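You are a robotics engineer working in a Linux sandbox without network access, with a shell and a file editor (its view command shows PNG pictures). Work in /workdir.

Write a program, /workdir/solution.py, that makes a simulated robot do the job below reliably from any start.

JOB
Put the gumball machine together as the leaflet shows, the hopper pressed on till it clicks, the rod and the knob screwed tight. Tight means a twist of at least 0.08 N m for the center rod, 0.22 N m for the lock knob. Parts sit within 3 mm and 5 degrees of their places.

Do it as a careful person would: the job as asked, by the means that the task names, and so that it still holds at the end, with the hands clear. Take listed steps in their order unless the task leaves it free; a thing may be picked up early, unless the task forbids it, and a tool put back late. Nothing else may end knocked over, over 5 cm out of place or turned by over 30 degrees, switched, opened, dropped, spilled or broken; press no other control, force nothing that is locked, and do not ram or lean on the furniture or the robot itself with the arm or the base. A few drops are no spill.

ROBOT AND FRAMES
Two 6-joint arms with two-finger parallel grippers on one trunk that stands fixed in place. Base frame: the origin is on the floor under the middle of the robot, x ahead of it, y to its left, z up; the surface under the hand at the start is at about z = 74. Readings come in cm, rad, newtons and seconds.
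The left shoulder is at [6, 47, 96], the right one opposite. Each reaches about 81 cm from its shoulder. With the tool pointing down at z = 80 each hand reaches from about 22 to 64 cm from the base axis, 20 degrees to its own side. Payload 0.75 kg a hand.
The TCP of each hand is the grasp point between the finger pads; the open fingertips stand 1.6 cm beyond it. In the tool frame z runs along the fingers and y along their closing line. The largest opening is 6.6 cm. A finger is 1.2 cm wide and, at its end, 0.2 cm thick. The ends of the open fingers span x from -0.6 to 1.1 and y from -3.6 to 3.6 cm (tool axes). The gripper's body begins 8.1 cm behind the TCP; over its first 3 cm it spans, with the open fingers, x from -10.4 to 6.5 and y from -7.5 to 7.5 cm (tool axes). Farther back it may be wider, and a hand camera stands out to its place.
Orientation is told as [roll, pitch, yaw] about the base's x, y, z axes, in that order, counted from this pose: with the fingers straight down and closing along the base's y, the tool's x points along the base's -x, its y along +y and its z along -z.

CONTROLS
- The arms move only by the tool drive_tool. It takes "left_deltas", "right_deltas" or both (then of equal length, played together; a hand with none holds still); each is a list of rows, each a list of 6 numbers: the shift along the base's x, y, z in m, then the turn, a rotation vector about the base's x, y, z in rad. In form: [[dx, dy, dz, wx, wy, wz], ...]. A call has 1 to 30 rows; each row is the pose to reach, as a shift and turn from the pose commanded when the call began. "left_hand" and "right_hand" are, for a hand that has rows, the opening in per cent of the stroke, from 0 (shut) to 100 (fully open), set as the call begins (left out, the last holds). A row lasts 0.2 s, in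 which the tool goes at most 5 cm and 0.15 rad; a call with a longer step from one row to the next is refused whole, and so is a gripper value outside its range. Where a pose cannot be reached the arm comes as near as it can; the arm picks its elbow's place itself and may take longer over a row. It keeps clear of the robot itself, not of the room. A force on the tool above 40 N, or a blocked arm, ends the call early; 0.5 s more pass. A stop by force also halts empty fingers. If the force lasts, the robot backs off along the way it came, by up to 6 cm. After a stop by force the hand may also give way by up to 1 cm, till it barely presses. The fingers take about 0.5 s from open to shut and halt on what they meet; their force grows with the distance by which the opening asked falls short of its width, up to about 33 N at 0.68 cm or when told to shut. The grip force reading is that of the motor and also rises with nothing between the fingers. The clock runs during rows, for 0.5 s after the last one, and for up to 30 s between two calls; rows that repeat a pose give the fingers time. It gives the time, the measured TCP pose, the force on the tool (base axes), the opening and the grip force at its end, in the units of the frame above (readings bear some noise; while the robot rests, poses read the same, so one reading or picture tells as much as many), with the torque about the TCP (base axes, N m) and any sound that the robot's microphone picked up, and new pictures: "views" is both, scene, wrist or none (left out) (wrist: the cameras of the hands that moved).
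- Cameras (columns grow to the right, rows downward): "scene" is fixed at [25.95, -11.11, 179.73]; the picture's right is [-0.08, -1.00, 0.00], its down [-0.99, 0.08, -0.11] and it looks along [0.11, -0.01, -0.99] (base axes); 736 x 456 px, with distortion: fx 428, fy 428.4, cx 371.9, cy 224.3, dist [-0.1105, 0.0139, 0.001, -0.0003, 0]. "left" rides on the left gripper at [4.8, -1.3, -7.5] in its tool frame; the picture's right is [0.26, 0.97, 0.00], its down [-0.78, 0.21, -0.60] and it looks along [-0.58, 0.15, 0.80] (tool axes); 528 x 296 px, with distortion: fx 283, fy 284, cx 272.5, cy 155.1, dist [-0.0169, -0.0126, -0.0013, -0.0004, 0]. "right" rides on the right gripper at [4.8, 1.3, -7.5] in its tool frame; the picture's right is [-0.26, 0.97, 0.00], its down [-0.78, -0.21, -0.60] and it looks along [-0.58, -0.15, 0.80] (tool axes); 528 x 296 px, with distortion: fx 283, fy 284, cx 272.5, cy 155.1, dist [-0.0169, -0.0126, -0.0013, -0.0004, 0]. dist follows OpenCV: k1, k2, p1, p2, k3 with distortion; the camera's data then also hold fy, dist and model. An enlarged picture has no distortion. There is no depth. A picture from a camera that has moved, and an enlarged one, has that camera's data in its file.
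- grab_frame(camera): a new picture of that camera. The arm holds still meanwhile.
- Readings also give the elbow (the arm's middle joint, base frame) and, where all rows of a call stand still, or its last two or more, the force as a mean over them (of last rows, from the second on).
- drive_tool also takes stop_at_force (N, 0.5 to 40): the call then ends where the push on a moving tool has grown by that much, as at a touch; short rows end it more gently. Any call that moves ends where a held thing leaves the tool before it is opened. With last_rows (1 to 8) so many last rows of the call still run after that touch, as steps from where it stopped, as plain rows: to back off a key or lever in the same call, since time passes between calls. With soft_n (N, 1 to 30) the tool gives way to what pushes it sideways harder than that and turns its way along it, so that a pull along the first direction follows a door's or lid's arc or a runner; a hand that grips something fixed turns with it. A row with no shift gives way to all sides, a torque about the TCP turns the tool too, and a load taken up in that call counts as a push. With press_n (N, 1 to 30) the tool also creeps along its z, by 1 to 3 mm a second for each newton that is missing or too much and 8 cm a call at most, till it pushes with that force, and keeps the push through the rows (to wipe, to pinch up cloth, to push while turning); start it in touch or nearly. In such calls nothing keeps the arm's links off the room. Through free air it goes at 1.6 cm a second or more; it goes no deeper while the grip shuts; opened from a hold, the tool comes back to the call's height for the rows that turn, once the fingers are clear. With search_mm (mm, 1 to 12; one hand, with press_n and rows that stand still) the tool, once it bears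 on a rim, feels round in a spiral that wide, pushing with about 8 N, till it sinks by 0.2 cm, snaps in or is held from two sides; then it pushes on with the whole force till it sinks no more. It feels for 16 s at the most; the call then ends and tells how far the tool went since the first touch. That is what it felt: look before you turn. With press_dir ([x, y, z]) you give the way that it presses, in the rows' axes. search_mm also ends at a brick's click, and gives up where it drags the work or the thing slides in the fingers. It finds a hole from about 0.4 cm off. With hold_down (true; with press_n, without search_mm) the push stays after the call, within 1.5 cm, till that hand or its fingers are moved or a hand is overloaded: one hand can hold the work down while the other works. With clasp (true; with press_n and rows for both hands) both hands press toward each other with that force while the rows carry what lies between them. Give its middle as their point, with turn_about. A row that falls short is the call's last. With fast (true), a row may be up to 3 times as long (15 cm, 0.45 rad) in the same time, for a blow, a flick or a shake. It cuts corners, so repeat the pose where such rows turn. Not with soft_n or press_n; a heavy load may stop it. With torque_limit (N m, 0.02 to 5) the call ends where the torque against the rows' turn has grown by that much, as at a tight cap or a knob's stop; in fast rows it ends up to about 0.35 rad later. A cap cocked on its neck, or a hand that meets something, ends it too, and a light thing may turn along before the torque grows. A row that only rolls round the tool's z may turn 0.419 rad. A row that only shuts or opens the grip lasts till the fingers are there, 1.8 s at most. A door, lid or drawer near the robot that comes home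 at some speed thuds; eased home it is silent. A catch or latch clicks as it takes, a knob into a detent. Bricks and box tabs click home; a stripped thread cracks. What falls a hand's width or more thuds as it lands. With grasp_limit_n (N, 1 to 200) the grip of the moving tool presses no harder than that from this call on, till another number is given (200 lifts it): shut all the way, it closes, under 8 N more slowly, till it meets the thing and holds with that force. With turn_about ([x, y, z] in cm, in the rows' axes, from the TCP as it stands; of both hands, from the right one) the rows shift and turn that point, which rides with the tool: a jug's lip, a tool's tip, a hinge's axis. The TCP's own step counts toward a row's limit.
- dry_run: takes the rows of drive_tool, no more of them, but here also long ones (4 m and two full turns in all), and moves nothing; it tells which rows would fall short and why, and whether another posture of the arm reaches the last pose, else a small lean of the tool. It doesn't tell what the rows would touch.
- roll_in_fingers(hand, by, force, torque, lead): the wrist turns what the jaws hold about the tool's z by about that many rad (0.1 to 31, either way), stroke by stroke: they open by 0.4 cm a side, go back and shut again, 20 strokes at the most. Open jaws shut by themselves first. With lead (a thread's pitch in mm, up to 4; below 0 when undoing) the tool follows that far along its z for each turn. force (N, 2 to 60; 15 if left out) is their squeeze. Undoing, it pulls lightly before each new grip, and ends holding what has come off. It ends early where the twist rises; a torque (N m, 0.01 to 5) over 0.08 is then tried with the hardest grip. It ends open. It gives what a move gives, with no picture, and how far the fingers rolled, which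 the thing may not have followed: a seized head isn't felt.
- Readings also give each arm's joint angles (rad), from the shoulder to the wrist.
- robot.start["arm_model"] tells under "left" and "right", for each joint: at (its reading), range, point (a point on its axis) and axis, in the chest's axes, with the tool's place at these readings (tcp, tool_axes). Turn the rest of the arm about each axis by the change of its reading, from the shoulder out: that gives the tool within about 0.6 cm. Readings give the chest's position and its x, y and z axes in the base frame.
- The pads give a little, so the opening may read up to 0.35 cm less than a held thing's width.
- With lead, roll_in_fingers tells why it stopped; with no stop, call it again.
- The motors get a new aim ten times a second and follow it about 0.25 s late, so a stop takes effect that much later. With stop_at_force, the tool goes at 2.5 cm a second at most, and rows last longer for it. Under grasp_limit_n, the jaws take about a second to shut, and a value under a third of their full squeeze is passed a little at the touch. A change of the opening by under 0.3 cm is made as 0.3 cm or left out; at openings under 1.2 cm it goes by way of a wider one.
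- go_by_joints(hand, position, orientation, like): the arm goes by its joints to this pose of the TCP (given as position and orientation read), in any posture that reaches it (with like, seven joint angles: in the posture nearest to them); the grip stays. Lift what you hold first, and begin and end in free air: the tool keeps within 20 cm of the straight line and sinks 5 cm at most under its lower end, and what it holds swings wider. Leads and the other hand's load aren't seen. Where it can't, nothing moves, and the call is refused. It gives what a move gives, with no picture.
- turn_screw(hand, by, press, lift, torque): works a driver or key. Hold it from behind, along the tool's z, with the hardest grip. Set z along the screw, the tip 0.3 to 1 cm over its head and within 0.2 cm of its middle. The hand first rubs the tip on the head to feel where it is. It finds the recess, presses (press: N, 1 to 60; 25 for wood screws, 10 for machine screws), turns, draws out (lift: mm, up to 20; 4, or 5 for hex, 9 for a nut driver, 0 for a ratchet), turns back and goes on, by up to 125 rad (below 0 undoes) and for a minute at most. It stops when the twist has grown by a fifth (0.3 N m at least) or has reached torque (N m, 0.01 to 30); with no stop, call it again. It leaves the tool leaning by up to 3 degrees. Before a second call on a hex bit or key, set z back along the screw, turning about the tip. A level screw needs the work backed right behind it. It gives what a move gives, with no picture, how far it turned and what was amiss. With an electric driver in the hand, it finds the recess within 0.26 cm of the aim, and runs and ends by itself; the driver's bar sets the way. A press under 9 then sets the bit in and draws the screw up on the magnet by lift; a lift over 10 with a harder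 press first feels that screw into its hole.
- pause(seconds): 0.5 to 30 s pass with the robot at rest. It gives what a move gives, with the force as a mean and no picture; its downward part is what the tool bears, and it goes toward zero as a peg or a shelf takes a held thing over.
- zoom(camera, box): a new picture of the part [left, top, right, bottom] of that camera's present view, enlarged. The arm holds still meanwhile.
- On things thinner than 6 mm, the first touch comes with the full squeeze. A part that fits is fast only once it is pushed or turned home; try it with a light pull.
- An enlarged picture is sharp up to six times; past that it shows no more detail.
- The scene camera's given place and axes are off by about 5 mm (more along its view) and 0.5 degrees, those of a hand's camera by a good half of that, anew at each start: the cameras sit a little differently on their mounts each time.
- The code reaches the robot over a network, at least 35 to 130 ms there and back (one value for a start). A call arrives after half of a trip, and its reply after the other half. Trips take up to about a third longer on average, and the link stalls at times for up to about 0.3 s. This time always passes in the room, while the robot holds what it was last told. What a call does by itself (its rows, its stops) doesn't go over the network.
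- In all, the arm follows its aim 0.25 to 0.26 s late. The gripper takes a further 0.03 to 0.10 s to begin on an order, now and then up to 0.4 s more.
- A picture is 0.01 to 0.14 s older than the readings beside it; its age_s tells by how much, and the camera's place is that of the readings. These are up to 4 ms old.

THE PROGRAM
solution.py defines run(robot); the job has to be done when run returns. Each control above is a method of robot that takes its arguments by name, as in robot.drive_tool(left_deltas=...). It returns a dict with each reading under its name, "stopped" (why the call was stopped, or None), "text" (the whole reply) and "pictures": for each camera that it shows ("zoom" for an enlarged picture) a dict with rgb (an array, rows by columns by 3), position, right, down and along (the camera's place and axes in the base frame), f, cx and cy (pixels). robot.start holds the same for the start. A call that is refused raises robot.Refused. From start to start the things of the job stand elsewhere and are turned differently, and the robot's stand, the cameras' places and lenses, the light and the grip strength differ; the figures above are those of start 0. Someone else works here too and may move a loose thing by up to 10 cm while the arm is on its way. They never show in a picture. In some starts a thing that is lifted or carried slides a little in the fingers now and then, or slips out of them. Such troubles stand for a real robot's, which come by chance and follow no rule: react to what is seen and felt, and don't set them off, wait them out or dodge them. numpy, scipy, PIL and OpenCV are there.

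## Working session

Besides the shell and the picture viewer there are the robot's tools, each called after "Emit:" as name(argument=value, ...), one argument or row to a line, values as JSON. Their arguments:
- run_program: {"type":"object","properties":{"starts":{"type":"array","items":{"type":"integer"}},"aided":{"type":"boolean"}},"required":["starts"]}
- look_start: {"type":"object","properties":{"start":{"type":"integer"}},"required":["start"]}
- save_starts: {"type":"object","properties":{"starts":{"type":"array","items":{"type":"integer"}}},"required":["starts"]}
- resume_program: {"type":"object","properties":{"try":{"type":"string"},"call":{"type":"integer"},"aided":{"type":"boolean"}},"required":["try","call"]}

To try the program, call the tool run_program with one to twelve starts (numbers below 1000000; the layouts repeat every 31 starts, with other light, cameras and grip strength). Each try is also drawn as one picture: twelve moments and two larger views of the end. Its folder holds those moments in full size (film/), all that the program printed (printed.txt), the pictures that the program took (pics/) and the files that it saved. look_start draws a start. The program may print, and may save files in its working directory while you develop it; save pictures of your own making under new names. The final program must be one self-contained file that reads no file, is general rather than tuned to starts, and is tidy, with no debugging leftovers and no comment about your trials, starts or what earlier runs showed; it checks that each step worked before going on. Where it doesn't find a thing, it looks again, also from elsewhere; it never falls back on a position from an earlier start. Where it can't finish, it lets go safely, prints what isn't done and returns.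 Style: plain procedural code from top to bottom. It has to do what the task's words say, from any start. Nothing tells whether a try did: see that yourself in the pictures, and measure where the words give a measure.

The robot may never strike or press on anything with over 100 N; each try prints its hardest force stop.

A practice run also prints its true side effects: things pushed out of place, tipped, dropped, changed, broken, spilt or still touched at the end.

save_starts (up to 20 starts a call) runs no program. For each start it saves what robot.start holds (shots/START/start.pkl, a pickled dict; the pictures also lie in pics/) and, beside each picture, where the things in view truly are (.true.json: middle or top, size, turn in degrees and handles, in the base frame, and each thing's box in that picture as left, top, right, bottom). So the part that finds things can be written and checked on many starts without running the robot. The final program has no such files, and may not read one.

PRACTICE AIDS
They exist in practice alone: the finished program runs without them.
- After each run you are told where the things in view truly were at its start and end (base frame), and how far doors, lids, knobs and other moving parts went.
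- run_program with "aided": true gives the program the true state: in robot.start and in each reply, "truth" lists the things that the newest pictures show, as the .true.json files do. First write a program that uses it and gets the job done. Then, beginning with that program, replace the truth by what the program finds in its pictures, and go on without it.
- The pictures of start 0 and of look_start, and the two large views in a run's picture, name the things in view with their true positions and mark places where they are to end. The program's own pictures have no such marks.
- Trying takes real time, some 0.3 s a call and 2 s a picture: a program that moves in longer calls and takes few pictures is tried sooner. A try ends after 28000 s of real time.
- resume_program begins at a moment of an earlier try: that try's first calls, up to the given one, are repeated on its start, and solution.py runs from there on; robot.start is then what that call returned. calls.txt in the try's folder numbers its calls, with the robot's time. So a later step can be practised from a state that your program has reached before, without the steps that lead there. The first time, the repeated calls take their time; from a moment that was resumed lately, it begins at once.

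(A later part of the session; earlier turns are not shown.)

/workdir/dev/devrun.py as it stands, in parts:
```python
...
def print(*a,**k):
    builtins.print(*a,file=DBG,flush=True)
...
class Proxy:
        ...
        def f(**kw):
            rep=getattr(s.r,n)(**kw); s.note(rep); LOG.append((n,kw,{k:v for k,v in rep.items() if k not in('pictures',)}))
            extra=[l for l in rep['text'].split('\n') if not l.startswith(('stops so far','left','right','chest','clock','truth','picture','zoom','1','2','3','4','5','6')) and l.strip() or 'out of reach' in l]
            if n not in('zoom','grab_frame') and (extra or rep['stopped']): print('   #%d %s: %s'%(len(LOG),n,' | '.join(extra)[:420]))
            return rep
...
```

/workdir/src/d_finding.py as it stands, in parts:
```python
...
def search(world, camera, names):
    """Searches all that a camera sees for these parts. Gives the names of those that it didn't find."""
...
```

```bash
cd /workdir; awk '/CHECKPOINT knob /{f=1} f{print}' runs/074_start117/dbg.txt | cut -c1-200 | head -90
```

```text
CHECKPOINT knob 833
   obs1009 #839 scene base n38 m0.75 s3 [ 2.5  0.6 -2.7  0.  -0.  -0. ]
   obs1010 #839 scene knob none
   obs1011 #840 scene knob n105 m0.64 s5 [  2.4  11.9 -67.5   0.   -0.   -0.2]
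   fetch knob 2.8 19
   obs1012 #843 right knob n104 m0.71 s1 [-2.9 -2.7 -3.2  0.   0.   0.7]
   obs1013 #844 right knob n160 m0.61 s2 [ 0.7 -1.7 -2.3  0.   0.   0.4]
   obs1014 #846 right knob n217 m0.51 s3 [-0.4  0.5 -1.8 -0.1 -0.1 -0.1]
   obs1015 #850 right knob n207 m0.46 s2 [ 0.7 -1.2 -2.  -0.   0.  -0.2]
   pick miss [-0.3 -0.6 -0.3 -0.2 -0.  -0.2]
   width knob 2.7
   obs1016 #856 right knob n156 m0.46 s0 [ 0.4 -0.8 -0.7 -0.2 -0.2 -0.1]
   obs1017 #856 right knob n161 m0.46 s0 [ 0.4 -0.8 -0.7 -0.5 -0.6 -0.5]
   obs1018 #856 right knob n156 m0.46 s0 [ 0.4 -0.8 -0.7 -0.2 -0.2 -0.1]
T 1427.6
CHECKPOINT knob_held 856
   #857 drive_tool: heard: thud | stopped in row 7 (right hand): the held thing left the tool; the commanded pose is now the measured one
knob: the knob slipped out of the fingers; trying again
T 1430.7
CHECKPOINT knob2 858
   obs1019 #863 scene base n43 m0.74 s2 [ 2.3  0.6 -2.3  0.  -0.  -0.1]
   lost ['knob']
   tried knob [22.5  -7.75 74.  ] [ 0.18  0.03  0.1   0.    0.05  0.01  0.05  0.08 -0.01 -0.02 -0.02 -0.02 -0.01]
   tried knob [ 41.25 -51.5   74.  ] [0.19 0.12 0.02 0.3  0.31 0.15 0.13 0.25 0.24 0.23 0.23 0.07 0.07]
   tried knob [ 41.25 -61.5   74.  ] [0.23 0.31 0.3  0.07 0.24 0.19 0.04 0.4  0.39 0.04 0.29 0.19 0.04]
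   obs1020 #867 scene knob n71 m0.49 s0 [-0.3  0.4 -0.1  0.  -0.  -0.1]
   relay knob 12.9 right [ 56. -32.] 90
   obs1021 #869 right knob n115 m0.21 s5 [-8.7 -2.6  0.1  0.   0.5  1.7]
knob: the knob isn't where it was; trying again
T 1445.0
CHECKPOINT knob3 869
   obs1022 #872 scene base n36 m0.73 s2 [ 2.5  0.7 -2.3  0.  -0.  -0. ]
   lost ['knob']
   tried knob [ 41.25 -51.5   74.  ] [0.19 0.13 0.02 0.31 0.31 0.14 0.12 0.26 0.24 0.23 0.22 0.08 0.07]
   tried knob [22.5  -7.75 74.  ] [ 0.18  0.03  0.08  0.01  0.05  0.01  0.03 -0.02 -0.01 -0.01 -0.03  0.06 -0.01]
   tried knob [ 41.25 -61.5   74.  ] [0.23 0.33 0.32 0.06 0.23 0.22 0.03 0.41 0.4  0.02 0.29 0.19 0.06]
   obs1023 #876 scene knob n70 m0.49 s0 [-0.6  0.9  1.7  0.  -0.  -0. ]
   relay knob 12.9 right [ 56. -32.] 90
   obs1024 #878 right knob n73 m0.27 s8 [ -5.    1.5 -13.    0.1   0.4   1.3]
knob: the knob isn't where it was; trying again
T 1456.0
CHECKPOINT knob4 878
   obs1025 #881 scene base n43 m0.73 s2 [ 2.3  0.5 -2.   0.  -0.  -0.1]
   lost ['knob']
   tried knob [ 41.25 -51.5   74.  ] [0.19 0.12 0.02 0.31 0.32 0.15 0.12 0.26 0.25 0.22 0.24 0.08 0.09]
   tried knob [22.5  -7.75 74.  ] [ 0.18  0.09  0.1  -0.    0.04  0.01  0.05 -0.02 -0.01 -0.01 -0.03  0.06 -0.  ]
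   tried knob [ 41.25 -61.5   74.  ] [0.23 0.3  0.29 0.09 0.32 0.19 0.02 0.39 0.41 0.02 0.28 0.28 0.05]
   obs1026 #885 scene knob n98 m0.40 s0 [-0.7  0.8  2.  -0.   0.  -0.1]
   fetch knob 3.0 53
   obs1027 #887 right knob n142 m0.34 s18 [ -2.2  -1.8 -11.7   4.6   0.9  -1.3]
   obs1028 #888 right knob n261 m0.24 s1 [ 1.6  1.1 -3.4  0.1 -0.1  0.2]
knob: the knob isn't where it was; trying again
T 1468.1
CHECKPOINT knob5 888
   obs1029 #891 scene base n38 m0.74 s2 [ 2.5  0.4 -1.9  0.  -0.  -0. ]
   lost ['knob']
   tried knob [ 41.25 -51.5   74.  ] [0.18 0.13 0.02 0.3  0.32 0.15 0.13 0.25 0.24 0.23 0.23 0.08 0.07]
   tried knob [22.5  -7.75 74.  ] [ 0.19  0.03  0.12  0.01  0.    0.06  0.05 -0.03 -0.01 -0.02 -0.03 -0.01 -0.01]
   tried knob [ 41.25 -61.5   74.  ] [0.23 0.32 0.31 0.09 0.24 0.19 0.01 0.4  0.4  0.04 0.28 0.18 0.13]
   obs1030 #895 scene knob n71 m0.49 s0 [-2.1  3.2  9.4  0.  -0.  -0.7]
   relay knob 12.8 right [ 53.5  -40.75] 90
   obs1031 #897 right knob n118 m0.20 s1 [-3.3  3.8  0.2  0.2  0.7  3. ]
knob: the knob isn't where it was; trying again
T 1480.3
CHECKPOINT knob6 897
   obs1032 #900 scene base n43 m0.73 s2 [ 2.4  0.2 -1.6  0.  -0.  -0.1]
   lost ['knob']
   tried knob [ 41.25 -51.5   74.  ] [0.19 0.12 0.01 0.3  0.32 0.14 0.12 0.25 0.23 0.23 0.23 0.07 0.02]
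   tried knob [22.5  -7.75 74.  ] [ 0.19 -0.03  0.11  0.05  0.02  0.    0.05 -0.01 -0.01 -0.02 -0.02 -0.02 -0.  ]
   tried knob [ 41.25 -61.5   74.  ] [0.23 0.31 0.29 0.08 0.25 0.21 0.02 0.4  0.4  0.   0.29 0.19 0.13]
   obs1033 #904 scene knob n71 m0.48 s0 [-0.9  1.5  3.5  0.  -0.  -0.1]
   relay knob 12.8 right [ 53.5  -40.75] 90
   obs1034 #906 right knob n101 m0.20 s3 [  4.6   0.8 -11.8  -0.2  -0.9   3.5]
Stopped: the knob isn't where it was. Not done: knob.
cpu 88 calls 908
```

View /workdir/runs/074_start117/film.png

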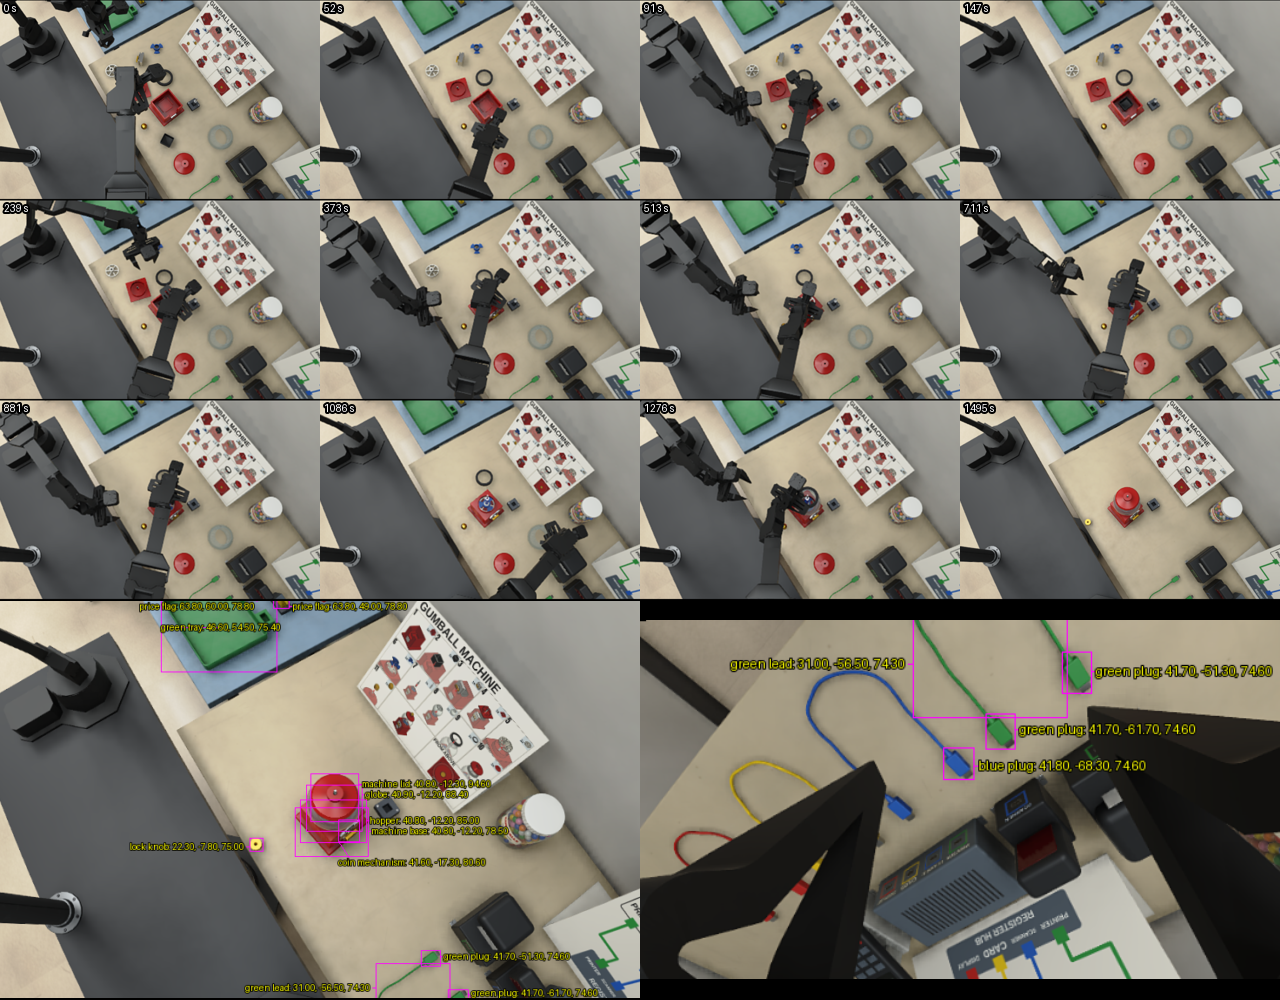

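```bash
cd /workdir; ls runs/074_start117/pics | tail -30; dev/py - <<'E'
import cv2,glob,numpy as np
fs=sorted(glob.glob('/workdir/runs/074_start117/pics/*.png'))
print(len(fs))
E
dev/py - <<'E'
import pickle
L=pickle.load(open('/workdir/runs/074_start117/log.pkl','rb'))['log']
for i in (855,856,857,858,862,863,864,907):
    t=L[i][2].get('truth')
    if t:
        for x in (t if isinstance(t,list) else t['things']):
            if 'knob' in x['name']: print(i+1,L[i][0],x)
E
```

```text
948_zoom.json
948_zoom.png
950_zoom.json
950_zoom.png
951_zoom.json
951_zoom.png
954_zoom.json
954_zoom.png
955_zoom.json
955_zoom.png
956_zoom.json
956_zoom.png
957_zoom.json
957_zoom.png
958_zoom.json
958_zoom.png
960_zoom.json
960_zoom.png
963_zoom.json
963_zoom.png
964_zoom.json
964_zoom.png
965_zoom.json
965_zoom.png
966_zoom.json
966_zoom.png
967_zoom.json
967_zoom.png
970_zoom.json
970_zoom.png
294
856 zoom {'name': 'lock knob', 'centre': [27.6, -13.6, 78.7], 'size': [2.8, 2.8, 2.1], 'yaw': -3.0, 'tilt': 1, 'foot_top_z': [77.6, 79.7]}
857 drive_tool {'name': 'lock knob', 'centre': [21.7, -7.4, 75.3], 'size': [2.8, 2.8, 2.1], 'yaw': 2.0, 'tilt': 149, 'foot_top_z': [73.4, 77.2]}
858 go_by_joints {'name': 'lock knob', 'centre': [22.3, -7.8, 75.1], 'size': [2.8, 2.8, 2.1], 'yaw': -82.0, 'tilt': 180, 'foot_top_z': [74.0, 76.1]}
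859 drive_tool {'name': 'lock knob', 'centre': [22.3, -7.8, 75.0], 'size': [2.8, 2.8, 2.1], 'yaw': -82.0, 'tilt': 180, 'foot_top_z': [74.0, 76.1]}
863 zoom {'name': 'lock knob', 'centre': [22.3, -7.8, 75.0], 'size': [2.8, 2.8, 2.1], 'yaw': -82.0, 'tilt': 180, 'foot_top_z': [74.0, 76.1]}
864 zoom {'name': 'lock knob', 'centre': [22.3, -7.8, 75.0], 'size': [2.8, 2.8, 2.1], 'yaw': -82.0, 'tilt': 180, 'foot_top_z': [74.0, 76.1]}
865 zoom {'name': 'lock knob', 'centre': [22.3, -7.8, 75.0], 'size': [2.8, 2.8, 2.1], 'yaw': -82.0, 'tilt': 180, 'foot_top_z': [74.0, 76.1]}
908 go_by_joints {'name': 'lock knob', 'centre': [22.3, -7.8, 75.0], 'size': [2.8, 2.8, 2.1], 'yaw': -82.0, 'tilt': 180, 'foot_top_z': [74.0, 76.1]}
```

```bash
cd /workdir; dev/py - <<'E'
import cv2,glob,numpy as np
fs=sorted(glob.glob('/workdir/runs/074_start117/pics/*.png'))
sel=[f for f in fs if 918<=int(f.split('/')[-1][:3])<=935]
print(sel)
ims=[cv2.resize(cv2.imread(f),(400,240)) for f in sel[:9]]
while len(ims)%3: ims.append(np.zeros_like(ims[0]))
cv2.imwrite('/tmp/a.png',np.vstack([np.hstack(ims[i:i+3]) for i in range(0,len(ims),3)]))
E
grep -h "slipped out" runs/0[4-7]*_start*/dbg.txt | sed 's/.*the \(\w*\) slipped.*/\1/' | sort | uniq -c; ls -d runs/06[0-9]_start* runs/074* | wc -l
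```

```text
['/workdir/runs/074_start117/pics/919_zoom.png', '/workdir/runs/074_start117/pics/926_zoom.png', '/workdir/runs/074_start117/pics/927_zoom.png', '/workdir/runs/074_start117/pics/928_zoom.png', '/workdir/runs/074_start117/pics/929_zoom.png', '/workdir/runs/074_start117/pics/930_zoom.png', '/workdir/runs/074_start117/pics/932_zoom.png', '/workdir/runs/074_start117/pics/935_zoom.png']
      1     raise astray(world, name, "slipped out of the fingers")
      1 cup
      4 globe
      2 knob
      4 lid
     10 mechanism
      2 plate
      1 ring
      3 rod
      3 wheel
49
```

View /tmp/a.png

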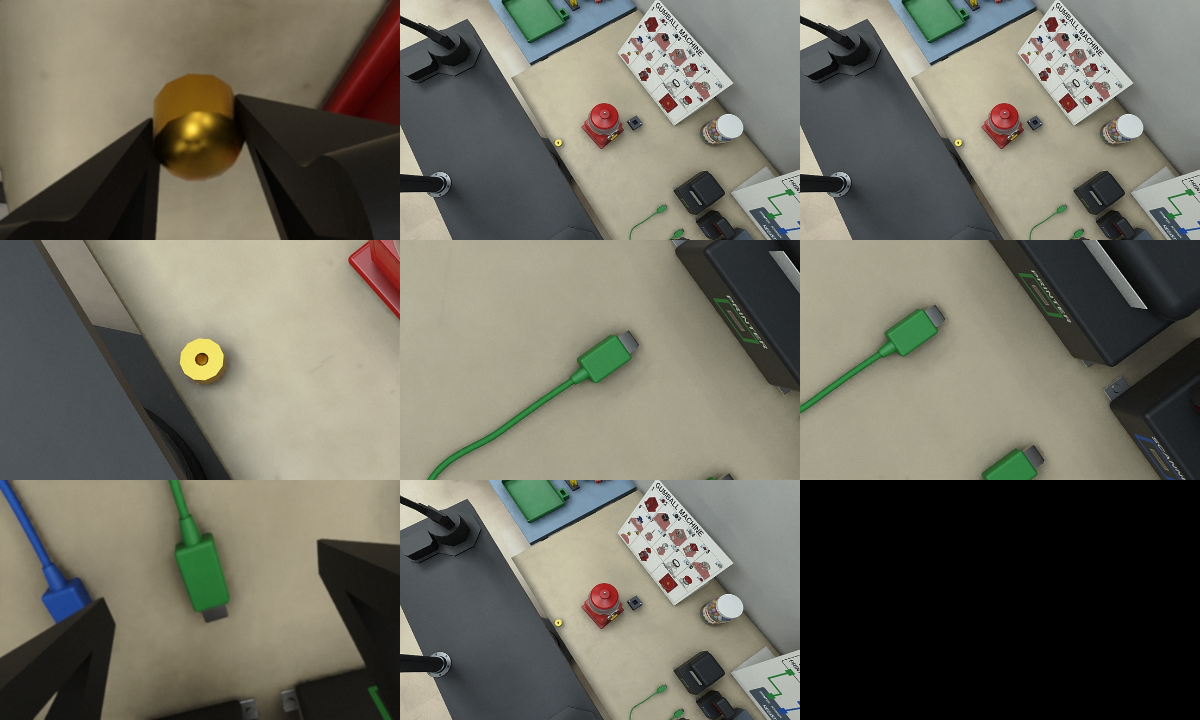

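```bash
cd /workdir; grep -v "^   obs\|    low" runs/074_start119/dbg.txt | cut -c1-180 | head -90
```

```text
   tried base [ 33.5 -18.   74. ] [0.26 0.17 0.2  0.26 0.14 0.2  0.26 0.16 0.24 0.28 0.16 0.18]
   tried base [36.5  -4.25 74.  ] [0.18 0.15 0.16 0.17 0.13 0.17 0.17 0.12 0.16 0.18 0.14 0.19]
   tried base [ 29.75 -39.75  74.  ] [0.08 0.07 0.07 0.09 0.06 0.07 0.08 0.07 0.07 0.07 0.08 0.07]
   tried base [ 67.5  -30.25  74.  ] [0.07 0.06 0.06 0.05 0.07 0.05 0.06 0.07 0.05 0.06 0.07 0.07]
   tried base [74.25 30.5  74.  ] [0.12 0.09 0.12 0.08 0.1  0.1  0.11 0.09 0.1  0.1  0.12 0.12]
   tried lid [ 28.  -35.5  74. ] [0.76]
   tried hopper [37.5   1.25 74.  ] [0.47 0.36 0.38]
   tried hopper [ 34.   -16.25  74.  ] [0.29 0.16 0.16]
   tried ring [ 42. -28.  74.] [0.56]
   tried plate [56.25  8.25 74.  ] [0.82 0.53 0.4  0.45]
   tried knob [ 46.5  -15.75  74.  ] [0.75]
   tried globe [ 44.75 -43.75  74.  ] [0.5]
   tried cup [ 52.75 -30.5   74.  ] [0.22 0.16 0.17 0.21 0.15 0.15]
   tried cup [ 52.75 -15.    74.  ] [0.2  0.16 0.21 0.25 0.14 0.22]
   tried cup [ 53.75 -10.25  74.  ] [0.45 0.23 0.56 0.6  0.21 0.45]
   tried cup [ 52.75 -59.25  74.  ] [0.24 0.16 0.18 0.25 0.15 0.17]
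   tried rod [ 53.   -29.75  74.4 ] [0.72 0.63]
   tried stand [ 53.58 -27.03  74.  ] [0.3  0.19 0.26]
   tried wheel [ 57.5  -20.75  74.  ] [0.71 0.38]
   tried mechanism [ 46.   -17.25  74.  ] [0.16 0.15 0.16 0.16 0.17 0.19 0.19 0.21 0.16 0.15 0.14 0.14]
   tried mechanism [ 52.75 -31.5   74.  ] [0.18 0.15 0.16 0.21 0.23 0.23 0.28 0.18 0.15 0.17 0.19 0.14]
   tried mechanism [ 52.75 -16.    74.  ] [0.25 0.16 0.22 0.21 0.26 0.3  0.32 0.24 0.26 0.22 0.16 0.24]
   tried mechanism [ 58.   -23.75  74.  ] [0.3  0.25 0.25 0.27 0.35 0.3  0.33 0.31 0.26 0.25 0.29 0.27]
   tried mechanism [ 65.25 -56.75  74.  ] [0.18 0.11 0.13 0.23 0.23 0.18 0.22 0.16 0.12 0.16 0.13 0.11]
   tried base [ 34.5 -14.5  74. ] [0.46 0.21 0.24 0.49 0.21 0.29 0.61 0.22 0.23 0.47 0.2  0.29]
   tried mechanism [31.5 -2.  74. ] [0.2  0.09 0.1  0.09 0.16 0.17 0.14 0.09 0.05 0.12 0.16 0.17]
   tried mechanism [77.75 24.75 74.  ] []
   tried mechanism [ 30.5 -21.5  74. ] [0.18 0.08 0.1  0.12 0.11 0.16 0.16 0.09 0.13 0.1  0.1  0.11]
   tried mechanism [ 77.75 -60.    74.  ] []
   tried mechanism [31.75  3.75 74.  ] [0.09 0.12 0.11 0.17 0.17 0.13 0.2  0.17 0.12 0.14 0.15 0.09]
   tried mechanism [31.25  1.   74.  ] [0.22 0.14 0.16 0.18 0.17 0.25 0.27 0.12 0.13 0.14 0.14 0.22]
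   tried mechanism [29.   39.75 74.  ] [0.13 0.13 0.14 0.18 0.17 0.17 0.17 0.15 0.14 0.18 0.13 0.11]
   tried mechanism [30.75  5.5  74.  ] [0.11 0.11 0.16 0.17 0.16 0.11 0.09 0.08 0.11 0.14 0.15 0.08]
   tried mechanism [ 77.75 -38.25  74.  ] []
   tried mechanism [ 64.25 -32.    74.  ] []
   tried mechanism [ 47.75 -14.75  74.  ] [0.19 0.17 0.18 0.2  0.26 0.25 0.27 0.26 0.2  0.2  0.18 0.2 ]
   tried mechanism [ 54.5 -13.   74. ] [0.26 0.21 0.18 0.21 0.23 0.28 0.3  0.26 0.23 0.2  0.2  0.25]
   tried mechanism [ 54.   -30.25  74.  ] [0.27 0.2  0.21 0.24 0.28 0.26 0.31 0.26 0.27 0.25 0.17 0.28]
   tried mechanism [ 68.25 -38.25  74.  ] [0.23 0.22 0.38 0.51 0.29 0.34 0.48 0.34 0.31 0.2  0.16 0.23]
   tried mechanism [ 73.75 -48.5   74.  ] [0.23 0.33 0.39 0.36 0.33 0.29 0.32 0.25 0.28 0.26 0.22 0.24]
T 100.1
CHECKPOINT cup 76
   lost ['mechanism']
   tried mechanism [ 53.   -30.25  74.  ] [0.2  0.18 0.22 0.2  0.21 0.21 0.26 0.19 0.22 0.19 0.21 0.19 0.08 0.08 0.1  0.1  0.16 0.12 0.2  0.19 0.15 0.1  0.05 0.04 0.17 0.11 0.11 0.
   tried mechanism [ 67.75 -38.75  74.  ] [0.19 0.21 0.19 0.26 0.21 0.18 0.22 0.23 0.19 0.19 0.16 0.15 0.22 0.19 0.18 0.22 0.22 0.18 0.23 0.2  0.13 0.14 0.09 0.13 0.2  0.12 0.14 0.
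   tried mechanism [ 46.25 -14.75  74.  ] [0.18 0.18 0.2  0.2  0.2  0.18 0.2  0.21 0.21 0.21 0.18 0.16 0.08 0.07 0.08 0.15 0.14 0.14 0.15 0.15 0.13 0.09 0.1  0.07 0.09 0.12 0.14 0.
   tried mechanism [ 65.25 -33.25  74.  ] []
   tried mechanism [ 68.75 -35.75  74.  ] []
   tried mechanism [ 67.25 -37.25  74.  ] [0.25 0.26 0.49 0.55 0.5  0.28 0.37 0.3  0.24 0.33 0.2  0.18 0.29 0.29 0.37 0.52 0.52 0.23 0.29 0.29 0.21 0.26 0.22 0.15 0.41 0.26 0.2  0.
   tried mechanism [ 53.25 -30.25  74.  ] [0.27 0.19 0.25 0.24 0.25 0.27 0.3  0.24 0.28 0.23 0.18 0.25 0.17 0.16 0.18 0.25 0.18 0.16 0.26 0.19 0.19 0.2  0.14 0.12 0.21 0.13 0.17 0.
   slide right [-4.13 -0.3   0.04] 11 0
   pick miss [ 0.4 -0.3 -0.2  0.1 -0.   0. ]
   width base 0.57
   tried base [ 29.25 -16.    74.  ] [0.21 0.16 0.18 0.29 0.14 0.22 0.29 0.13 0.19 0.33 0.15 0.18]
   tried base [38.5 -3.5 74. ] [0.16 0.13 0.12 0.13 0.14 0.13 0.13 0.15 0.13 0.13 0.15 0.14]
   tried base [29.75 -6.75 74.  ] [0.28 0.19 0.24 0.4  0.19 0.41 0.37 0.2  0.39 0.4  0.2  0.19]
   relay cup 2.3 right [ 32.25 -44.5 ] 0
   cup merits [np.float64(0.5979127069849062), np.float64(0.43083067842447986)]
   pick miss [ 0.5  0.5 -0.4  0.2  0.2 -0.3]
   width cup 0.2
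   lost ['mechanism']
   tried mechanism [ 52.75 -31.    74.  ] [0.21 0.19 0.18 0.21 0.24 0.21 0.24 0.2  0.23 0.21 0.2  0.15 0.1  0.08 0.11 0.11 0.15 0.12 0.22 0.18 0.16 0.1  0.06 0.05 0.15 0.11 0.11 0.
   tried mechanism [ 67.25 -39.25  74.  ] [0.18 0.19 0.2  0.22 0.22 0.18 0.2  0.22 0.16 0.19 0.17 0.16 0.2  0.19 0.17 0.21 0.21 0.18 0.23 0.17 0.14 0.14 0.1  0.12 0.2  0.13 0.14 0.
   tried mechanism [ 45.75 -15.5   74.  ] [0.13 0.18 0.2  0.17 0.18 0.16 0.18 0.19 0.19 0.19 0.19 0.13 0.07 0.05 0.07 0.08 0.12 0.16 0.15 0.14 0.09 0.08 0.07 0.07 0.1  0.11 0.12 0.
   tried mechanism [ 66.5  -24.25  74.  ] [0.18 0.18 0.25 0.3  0.27 0.23 0.22 0.23 0.22 0.26 0.2  0.17 0.08 0.14 0.13 0.21 0.25 0.25 0.2  0.26 0.26 0.16 0.12 0.11 0.12 0.19 0.18 0.
   tried mechanism [ 65.75 -33.75  74.  ] []
   tried mechanism [ 67.25 -37.25  74.  ] [0.25 0.27 0.47 0.56 0.43 0.31 0.37 0.23 0.25 0.31 0.22 0.16 0.28 0.29 0.43 0.54 0.53 0.21 0.29 0.23 0.14 0.26 0.2  0.15 0.4  0.25 0.22 0.
   fetch cup 0.8 0
   cup merits [np.float64(0.6360849481361182), np.float64(0.4647431257385176)]
   pick miss [ 0.3  0.3 -0.2 -0.3 -0.4  0.7]
   width cup 4.88
T 355.1
CHECKPOINT cup_held 203
   over cup [-5.7 -1.3 55.7 -1.3  0.6  0.5] TRUE [-0.7 -0.8] foot 9.7 yaw -180 tilt 0 w 4.88
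   lined cup [-0.9  0.1  9.5  0.7 -0.2 -0.2] TRUE [-0.2 -0.7] foot 5.0 yaw -180 tilt 1 w 4.88
   other side cup [-1.1 -1.1  7.9  0.7 -0.1 -0.2] TRUE [-0.2 -0.9] foot 4.9 yaw -180 tilt 1 w 4.88
   lined cup [ 0.   0.8  9.7  0.1 -0.2 -0.2] TRUE [-0.1 -0.7] foot 5.1 yaw -180 tilt 1 w 4.88
   lined cup [ 0.1  0.1  9.5  0.  -0.2  0. ] TRUE [-0.1 -0.7] foot 5.0 yaw -180 tilt 0 w 4.88
   lowered cup [-0.2 -1.1  0.7 -0.5  0.1  0.2] TRUE [-0.1 -0.8] foot 4.2 yaw -180 tilt 1 w 4.88
T 413.3
CHECKPOINT cup_in 240
   inspected cup [-0.6 -0.5  0.5 -0.1  0.9  0.4] TRUE [-0.1 -0.8] foot 4.2 yaw -180 tilt 0 w 5.98
T 415.3
CHECKPOINT mechanism 244
   lost ['mechanism']
   tried mechanism [ 52.75 -31.    74.  ] [0.22 0.17 0.16 0.22 0.25 0.21 0.25 0.19 0.2  0.19 0.19 0.15 0.09 0.06 0.1  0.11 0.11 0.11 0.23 0.17 0.15 0.1  0.04 0.04 0.18 0.11 0.11 0.
   tried mechanism [ 67.5 -39.5  74. ] [0.17 0.19 0.2  0.25 0.22 0.18 0.27 0.22 0.17 0.19 0.18 0.16 0.22 0.17 0.18 0.22 0.23 0.19 0.22 0.16 0.13 0.14 0.15 0.12 0.17 0.12 0.14 0.2  
   tried mechanism [ 46.25 -15.75  74.  ] [0.12 0.14 0.21 0.19 0.18 0.16 0.19 0.19 0.17 0.22 0.18 0.13 0.07 0.05 0.09 0.11 0.11 0.14 0.15 0.16 0.11 0.08 0.06 0.07 0.09 0.09 0.12 0.
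   tried mechanism [ 66.5  -24.25  74.  ] [0.17 0.19 0.22 0.3  0.25 0.2  0.21 0.23 0.23 0.25 0.21 0.17 0.08 0.14 0.13 0.21 0.25 0.19 0.19 0.25 0.29 0.17 0.1  0.11 0.15 0.19 0.17 0.
   tried mechanism [ 67.25 -35.75  74.  ] []
```

```bash
cd /workdir; cat > /tmp/sl.py <<'E'
import pickle,glob,re
for f in sorted(glob.glob('/workdir/runs/0[4-7]*_start*/dbg.txt')):
    txt=open(f).read()
    if 'slipped out' not in txt or 'Traceback' in txt: continue
    try: L=pickle.load(open(f.replace('dbg.txt','log.pkl'),'rb'))['log']
    except Exception: continue
    lines=txt.split('\n')
    for i,l in enumerate(lines):
        m=re.search(r'the (\w+) slipped out',l)
        if not m: continue
        n=None
        for k in range(i-1,max(i-4,0),-1):
            c=re.search(r'#(\d+) drive',lines[k])
            if c: n=int(c[1]); break
        if n is None: print(f.split('/')[-2],m[1],'no call'); continue
        def tr(j):
            t=L[j][2].get('truth')
            if t:
                for x in (t if isinstance(t,list) else t['things']):
                    if x['name'].endswith(m[1]) : return x
        b=[tr(j) for j in range(n-3,n-1)]; b=[x for x in b if x]
        a=[tr(j) for j in range(n,min(n+9,len(L)))]; a=[x for x in a if x]
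        h='left' if 'left_deltas' in L[n-1][1] else 'right'
        print(f.split('/')[-2],m[1],'hand at',L[n-1][2][h+'_position'],'from',b and b[-1]['centre'],'to',a and (a[-1]['centre'],a[-1]['tilt']),'OK' if 'put together' in txt else '')
E
dev/py /tmp/sl.py
```

```text
045_start1 lid hand at [44.35, -18.04, 106.75] from [44.4, -18.4, 98.1] to ([44.4, -18.0, 94.6], 0) OK
045_start5 plate hand at [42.88, 5.63, 92.61] from [43.1, 6.5, 78.2] to ([43.0, 5.7, 74.8], 0) OK
045_start8 globe no call
048_start13 rod no call
048_start21 mechanism hand at [31.61, 19.42, 82.23] from [31.0, 18.2, 76.3] to ([30.7, 18.4, 76.2], 0) 
048_start7 mechanism hand at [48.79, -16.1, 90.79] from [51.1, -16.9, 79.3] to ([52.2, -17.4, 75.9], 45) 
055_start7 mechanism no call
057_start30 mechanism hand at [35.02, -17.85, 82.66] from [35.3, -18.0, 76.2] to ([35.8, -16.2, 75.9], 45) 
060_start14 mechanism hand at [55.63, 12.32, 82.17] from [56.0, 12.8, 76.3] to ([55.5, 12.8, 76.2], 0) OK
060_start15 mechanism hand at [27.28, 2.8, 90.77] from [26.3, 3.9, 79.5] to ([26.2, 3.7, 76.2], 0) 
060_start15 wheel hand at [37.89, -17.57, 87.5] from [39.0, -17.9, 87.5] to ([38.8, -18.1, 84.9], 0) 
060_start15 rod hand at [38.23, -16.76, 96.79] from [38.5, -18.3, 92.8] to ([38.2, -18.2, 92.8], 3) 
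060_start15 rod hand at [38.46, -15.53, 95.78] from [38.3, -17.3, 92.9] to ([39.0, -17.9, 92.6], 10) 
060_start15 globe hand at [37.38, -12.38, 100.42] from [38.1, -16.6, 103.3] to ([37.8, -18.9, 89.6], 19) 
060_start25 mechanism hand at [36.26, -7.91, 90.15] from [36.4, -7.9, 79.2] to ([35.3, -8.1, 76.2], 0) OK
060_start29 globe hand at [31.54, -14.12, 96.8] from [32.2, -18.2, 91.4] to ([32.5, -18.2, 88.4], 0) 
060_start30 lid hand at [34.32, 11.78, 80.73] from [34.7, 10.7, 75.6] to ([34.6, 10.4, 75.5], 0) OK
062_start15 wheel hand at [37.6, -17.73, 86.8] from [38.6, -18.2, 86.2] to ([38.6, -18.2, 84.9], 0) OK
062_start35 cup hand at [30.75, -5.89, 89.5] from [27.9, -3.1, 79.4] to ([28.0, -5.4, 75.9], 0) OK
068_start42 mechanism hand at [39.5, -16.56, 89.42] from [38.7, -17.0, 85.2] to ([30.5, -18.7, 75.9], 90) 
068_start44 mechanism hand at [25.9, -8.44, 82.32] from [25.8, -8.9, 76.3] to ([25.6, -9.2, 76.2], 0) OK
068_start44 knob hand at [30.77, 0.28, 101.94] from [30.9, 1.4, 78.0] to ([31.2, 2.0, 75.0], 0) OK
068_start50 lid hand at [40.54, -38.13, 81.38] from [40.6, -37.9, 75.6] to ([40.0, -37.5, 75.5], 0) OK
074_start113 mechanism hand at [27.07, -2.18, 90.78] from [27.2, -1.2, 79.4] to ([28.4, -1.4, 76.2], 0) OK
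074_start113 lid hand at [37.25, -36.85, 103.62] from [36.8, -42.0, 79.4] to ([37.1, -41.9, 75.5], 0) OK
074_start117 plate hand at [41.1, -11.33, 91.28] from [28.9, 2.6, 78.0] to ([40.8, -12.5, 85.3], 0) 
074_start117 globe hand at [53.0, -40.67, 88.06] from [53.6, -37.1, 78.8] to ([52.0, -41.8, 78.8], 0) 
074_start117 knob hand at [27.28, -12.42, 99.91] from [27.6, -13.6, 78.7] to ([22.3, -7.8, 75.0], 180) 
074_start118 wheel hand at [41.01, 1.81, 92.86] from [41.4, 3.4, 78.0] to ([45.1, 14.2, 75.2], 0) OK
074_start40 ring hand at [47.2, -34.29, 96.86] from [45.0, -31.3, 78.4] to ([44.9, -31.5, 74.6], 0) OK
```

```bash
cd /workdir; ls runs/074_start119/pics | head -12; dev/py - <<'E'
import cv2,glob,numpy as np,json
fs=sorted(glob.glob('/workdir/runs/074_start119/pics/*.png'))
z=[f for f in fs if 'zoom' in f]
a=cv2.imread(z[0]); print(a.shape, open(z[0][:-3]+'json').read()[:600])
cv2.imwrite('/tmp/a.png',cv2.resize(a,None,fx=1.6,fy=1.6,interpolation=cv2.INTER_CUBIC))
E
```

```text
000_left.json
000_left.png
000_right.json
000_right.png
000_scene.json
000_scene.png
007_zoom.json
007_zoom.png
008_zoom.json
008_zoom.png
009_zoom.json
009_zoom.png
(454, 736, 3) {"position": [15.83, -117.95, 157.15], "right": [0.9743, -0.2253, 0.0], "down": [-0.1247, -0.5391, -0.8329], "along": [0.1876, 0.8115, -0.5533], "f": 869.1, "cx": 263.1, "cy": 117.6, "age_s": 0.05}
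```

View /tmp/a.png

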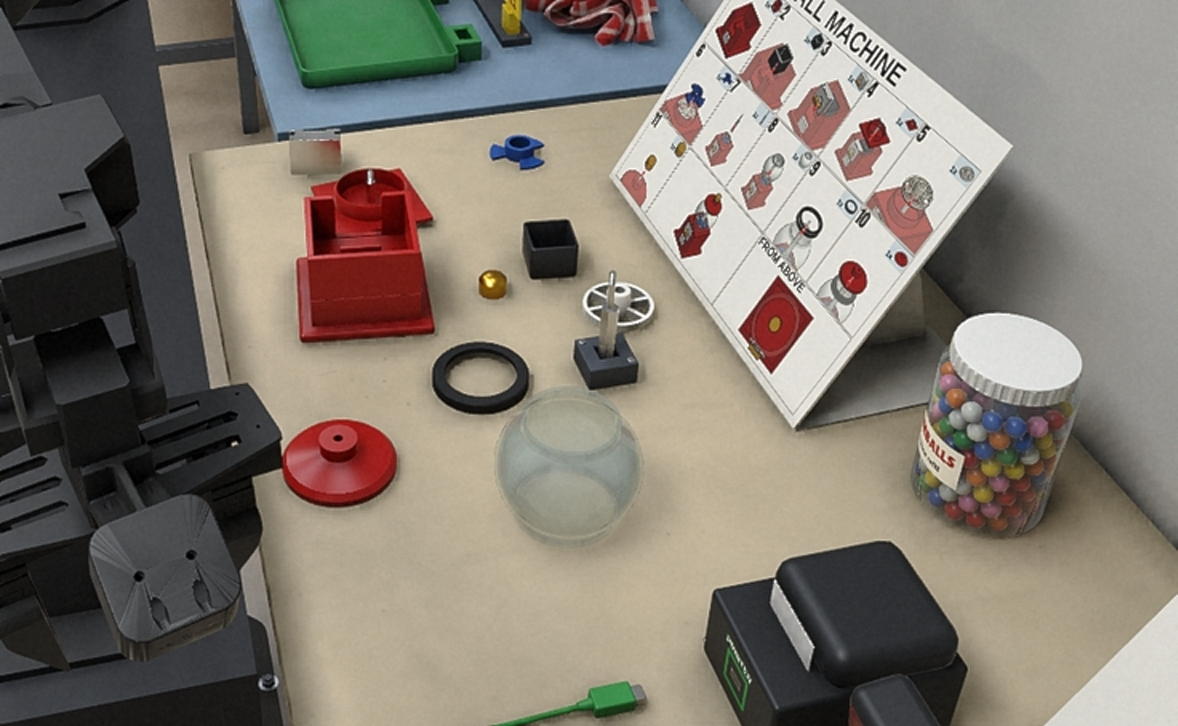

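```bash
cd /workdir; cat dev/cams.py; dev/py dev/cams.py | tail -30 | cut -c1-160; dev/py - <<'E'
import cv2,glob,numpy as np,json
fs=sorted(glob.glob('/workdir/runs/074_start119/pics/*.png'))
z=[f for f in fs if 'zoom' not in f and '000' not in f][:4]
print(z)
ims=[cv2.imread(f) for f in z]
cv2.imwrite('/tmp/a.png',np.vstack([np.hstack(ims[:2]),np.hstack(ims[2:4])]))
E
```

```text
import pickle,glob,numpy as np,sys
np.set_printoptions(precision=2,suppress=True,linewidth=200)
out=[]
for s in sorted(int(d.split('/')[-1]) for d in glob.glob('/workdir/shots/*')):
    st=pickle.load(open(f'/workdir/shots/{s}/start.pkl','rb')); p=st['pictures']['scene']
    out.append((p['along'][2],s,np.round(p['position']),np.array(p['along']),round(p['f'])))
for o in sorted(out,key=lambda o:-o[0])[:14]: print(*o[1:])
104 [-25. -57. 190.] [ 0.49  0.44 -0.75] 560
34 [ 12. -67. 159.] [ 0.28  0.57 -0.77] 494
23 [  5. -34. 187.] [ 0.34  0.25 -0.91] 560
50 [  4.  20. 208.] [ 0.32 -0.26 -0.91] 560
37 [-13.  -5. 206.] [ 0.4  -0.02 -0.92] 560
54 [ -2.  22. 204.] [ 0.33 -0.21 -0.92] 560
36 [ -6. -10. 204.] [ 0.37  0.13 -0.92] 560
97 [ -2. -41. 212.] [ 0.3   0.25 -0.92] 560
77 [  2. -35. 211.] [ 0.29  0.25 -0.92] 560
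94 [ 12. -32. 176.] [ 0.3   0.23 -0.92] 500
103 [  0.   9. 205.] [ 0.32 -0.18 -0.93] 560
20 [ -6. -24. 208.] [ 0.34  0.13 -0.93] 560
26 [  7. -48. 206.] [ 0.23  0.29 -0.93] 560
1 [  8. -24. 185.] [ 0.33  0.14 -0.93] 537
['/workdir/runs/074_start119/pics/037_right.png', '/workdir/runs/074_start119/pics/051_left.png', '/workdir/runs/074_start119/pics/063_right.png', '/workdir/runs/074_start119/pics/106_right.png']
```

View /tmp/a.png

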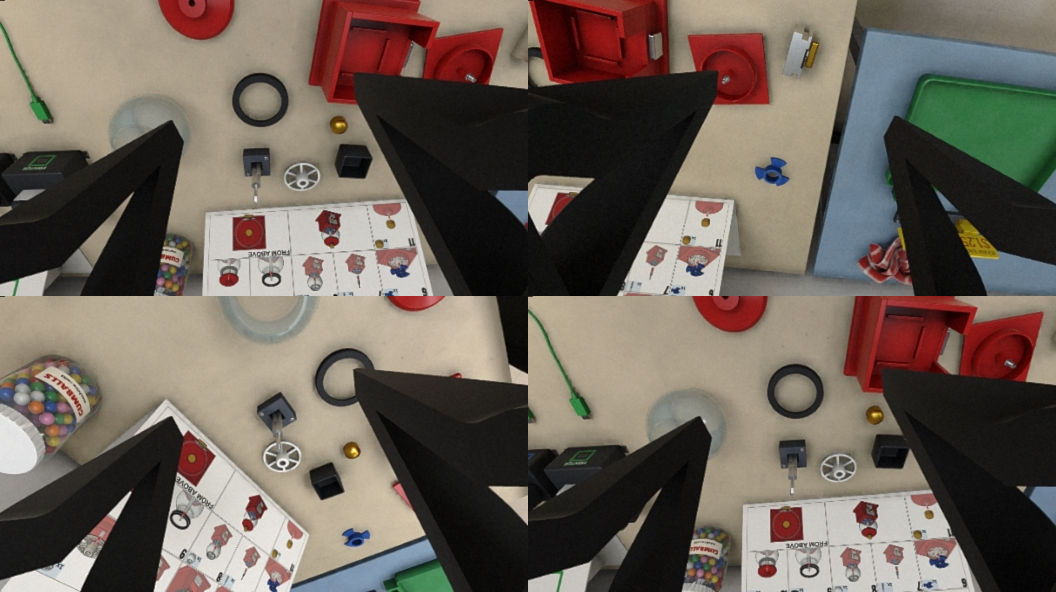

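Emit:
save_starts(
  starts=[121,122,123,124,125,126,127,128,129,130,131,132,133,134,135,136,137,138,139,140],
)

```text
shots/121: start.pkl, pics/000_scene.true.json, pics/000_right.true.json, pics/000_left.true.json
shots/122: start.pkl, pics/000_scene.true.json, pics/000_right.true.json, pics/000_left.true.json
shots/123: start.pkl, pics/000_scene.true.json, pics/000_right.true.json, pics/000_left.true.json
shots/124: start.pkl, pics/000_scene.true.json, pics/000_right.true.json, pics/000_left.true.json
shots/125: start.pkl, pics/000_scene.true.json, pics/000_right.true.json, pics/000_left.true.json
shots/126: start.pkl, pics/000_scene.true.json, pics/000_right.true.json, pics/000_left.true.json
shots/127: start.pkl, pics/000_scene.true.json, pics/000_right.true.json, pics/000_left.true.json
shots/128: start.pkl, pics/000_scene.true.json, pics/000_right.true.json, pics/000_left.true.json
shots/129: start.pkl, pics/000_scene.true.json, pics/000_right.true.json, pics/000_left.true.json
shots/130: start.pkl, pics/000_scene.true.json, pics/000_right.true.json, pics/000_left.true.json
shots/131: start.pkl, pics/000_scene.true.json, pics/000_right.true.json, pics/000_left.true.json
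shots/132: start.pkl, pics/000_scene.true.json, pics/000_right.true.json, pics/000_left.true.json
shots/133: start.pkl, pics/000_scene.true.json, pics/000_right.true.json, pics/000_left.true.json
shots/134: start.pkl, pics/000_scene.true.json, pics/000_right.true.json, pics/000_left.true.json
shots/135: start.pkl, pics/000_scene.true.json, pics/000_right.true.json, pics/000_left.true.json
shots/136: start.pkl, pics/000_scene.true.json, pics/000_right.true.json, pics/000_left.true.json
shots/137: start.pkl, pics/000_scene.true.json, pics/000_right.true.json, pics/000_left.true.json
shots/138: start.pkl, pics/000_scene.true.json, pics/000_right.true.json, pics/000_left.true.json
shots/139: start.pkl, pics/000_scene.true.json, pics/000_right.true.json, pics/000_left.true.json
shots/140: start.pkl, pics/000_scene.true.json, pics/000_right.true.json, pics/000_left.true.json
```

Emit:
save_starts(
  starts=[141,142,143,144,145,146,147,148,149,150,151,152,153,154,155,156,157,158,159,160],
)

```text
shots/141: start.pkl, pics/000_scene.true.json, pics/000_right.true.json, pics/000_left.true.json
shots/142: start.pkl, pics/000_scene.true.json, pics/000_right.true.json, pics/000_left.true.json
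shots/143: start.pkl, pics/000_scene.true.json, pics/000_right.true.json, pics/000_left.true.json
shots/144: start.pkl, pics/000_scene.true.json, pics/000_right.true.json, pics/000_left.true.json
shots/145: start.pkl, pics/000_scene.true.json, pics/000_right.true.json, pics/000_left.true.json
shots/146: start.pkl, pics/000_scene.true.json, pics/000_right.true.json, pics/000_left.true.json
shots/147: start.pkl, pics/000_scene.true.json, pics/000_right.true.json, pics/000_left.true.json
shots/148: start.pkl, pics/000_scene.true.json, pics/000_right.true.json, pics/000_left.true.json
shots/149: start.pkl, pics/000_scene.true.json, pics/000_right.true.json, pics/000_left.true.json
shots/150: start.pkl, pics/000_scene.true.json, pics/000_right.true.json, pics/000_left.true.json
shots/151: start.pkl, pics/000_scene.true.json, pics/000_right.true.json, pics/000_left.true.json
shots/152: start.pkl, pics/000_scene.true.json, pics/000_right.true.json, pics/000_left.true.json
shots/153: start.pkl, pics/000_scene.true.json, pics/000_right.true.json, pics/000_left.true.json
shots/154: start.pkl, pics/000_scene.true.json, pics/000_right.true.json, pics/000_left.true.json
shots/155: start.pkl, pics/000_scene.true.json, pics/000_right.true.json, pics/000_left.true.json
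shots/156: start.pkl, pics/000_scene.true.json, pics/000_right.true.json, pics/000_left.true.json
shots/157: start.pkl, pics/000_scene.true.json, pics/000_right.true.json, pics/000_left.true.json
shots/158: start.pkl, pics/000_scene.true.json, pics/000_right.true.json, pics/000_left.true.json
shots/159: start.pkl, pics/000_scene.true.json, pics/000_right.true.json, pics/000_left.true.json
shots/160: start.pkl, pics/000_scene.true.json, pics/000_right.true.json, pics/000_left.true.json
```

Emit:
save_starts(
  starts=[161,162,163,164,165,166,167,168,169,170,171,172,173,174,175,176,177,178,179,180],
)

```text
shots/161: start.pkl, pics/000_scene.true.json, pics/000_right.true.json, pics/000_left.true.json
shots/162: start.pkl, pics/000_scene.true.json, pics/000_right.true.json, pics/000_left.true.json
shots/163: start.pkl, pics/000_scene.true.json, pics/000_right.true.json, pics/000_left.true.json
shots/164: start.pkl, pics/000_scene.true.json, pics/000_right.true.json, pics/000_left.true.json
shots/165: start.pkl, pics/000_scene.true.json, pics/000_right.true.json, pics/000_left.true.json
shots/166: start.pkl, pics/000_scene.true.json, pics/000_right.true.json, pics/000_left.true.json
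shots/167: start.pkl, pics/000_scene.true.json, pics/000_right.true.json, pics/000_left.true.json
shots/168: start.pkl, pics/000_scene.true.json, pics/000_right.true.json, pics/000_left.true.json
shots/169: start.pkl, pics/000_scene.true.json, pics/000_right.true.json, pics/000_left.true.json
shots/170: start.pkl, pics/000_scene.true.json, pics/000_right.true.json, pics/000_left.true.json
shots/171: start.pkl, pics/000_scene.true.json, pics/000_right.true.json, pics/000_left.true.json
shots/172: start.pkl, pics/000_scene.true.json, pics/000_right.true.json, pics/000_left.true.json
shots/173: start.pkl, pics/000_scene.true.json, pics/000_right.true.json, pics/000_left.true.json
shots/174: start.pkl, pics/000_scene.true.json, pics/000_right.true.json, pics/000_left.true.json
shots/175: start.pkl, pics/000_scene.true.json, pics/000_right.true.json, pics/000_left.true.json
shots/176: start.pkl, pics/000_scene.true.json, pics/000_right.true.json, pics/000_left.true.json
shots/177: start.pkl, pics/000_scene.true.json, pics/000_right.true.json, pics/000_left.true.json
shots/178: start.pkl, pics/000_scene.true.json, pics/000_right.true.json, pics/000_left.true.json
shots/179: start.pkl, pics/000_scene.true.json, pics/000_right.true.json, pics/000_left.true.json
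shots/180: start.pkl, pics/000_scene.true.json, pics/000_right.true.json, pics/000_left.true.json
```

Emit:
save_starts(
  starts=[181,182,183,184,185,186,187,188,189,190,191,192,193,194,195,196,197,198,199,200],
)

```text
shots/181: start.pkl, pics/000_scene.true.json, pics/000_right.true.json, pics/000_left.true.json
shots/182: start.pkl, pics/000_scene.true.json, pics/000_right.true.json, pics/000_left.true.json
shots/183: start.pkl, pics/000_scene.true.json, pics/000_right.true.json, pics/000_left.true.json
shots/184: start.pkl, pics/000_scene.true.json, pics/000_right.true.json, pics/000_left.true.json
shots/185: start.pkl, pics/000_scene.true.json, pics/000_right.true.json, pics/000_left.true.json
shots/186: start.pkl, pics/000_scene.true.json, pics/000_right.true.json, pics/000_left.true.json
shots/187: start.pkl, pics/000_scene.true.json, pics/000_right.true.json, pics/000_left.true.json
shots/188: start.pkl, pics/000_scene.true.json, pics/000_right.true.json, pics/000_left.true.json
shots/189: start.pkl, pics/000_scene.true.json, pics/000_right.true.json, pics/000_left.true.json
shots/190: start.pkl, pics/000_scene.true.json, pics/000_right.true.json, pics/000_left.true.json
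shots/191: start.pkl, pics/000_scene.true.json, pics/000_right.true.json, pics/000_left.true.json
shots/192: start.pkl, pics/000_scene.true.json, pics/000_right.true.json, pics/000_left.true.json
shots/193: start.pkl, pics/000_scene.true.json, pics/000_right.true.json, pics/000_left.true.json
shots/194: start.pkl, pics/000_scene.true.json, pics/000_right.true.json, pics/000_left.true.json
shots/195: start.pkl, pics/000_scene.true.json, pics/000_right.true.json, pics/000_left.true.json
shots/196: start.pkl, pics/000_scene.true.json, pics/000_right.true.json, pics/000_left.true.json
shots/197: start.pkl, pics/000_scene.true.json, pics/000_right.true.json, pics/000_left.true.json
shots/198: start.pkl, pics/000_scene.true.json, pics/000_right.true.json, pics/000_left.true.json
shots/199: start.pkl, pics/000_scene.true.json, pics/000_right.true.json, pics/000_left.true.json
shots/200: start.pkl, pics/000_scene.true.json, pics/000_right.true.json, pics/000_left.true.json
```

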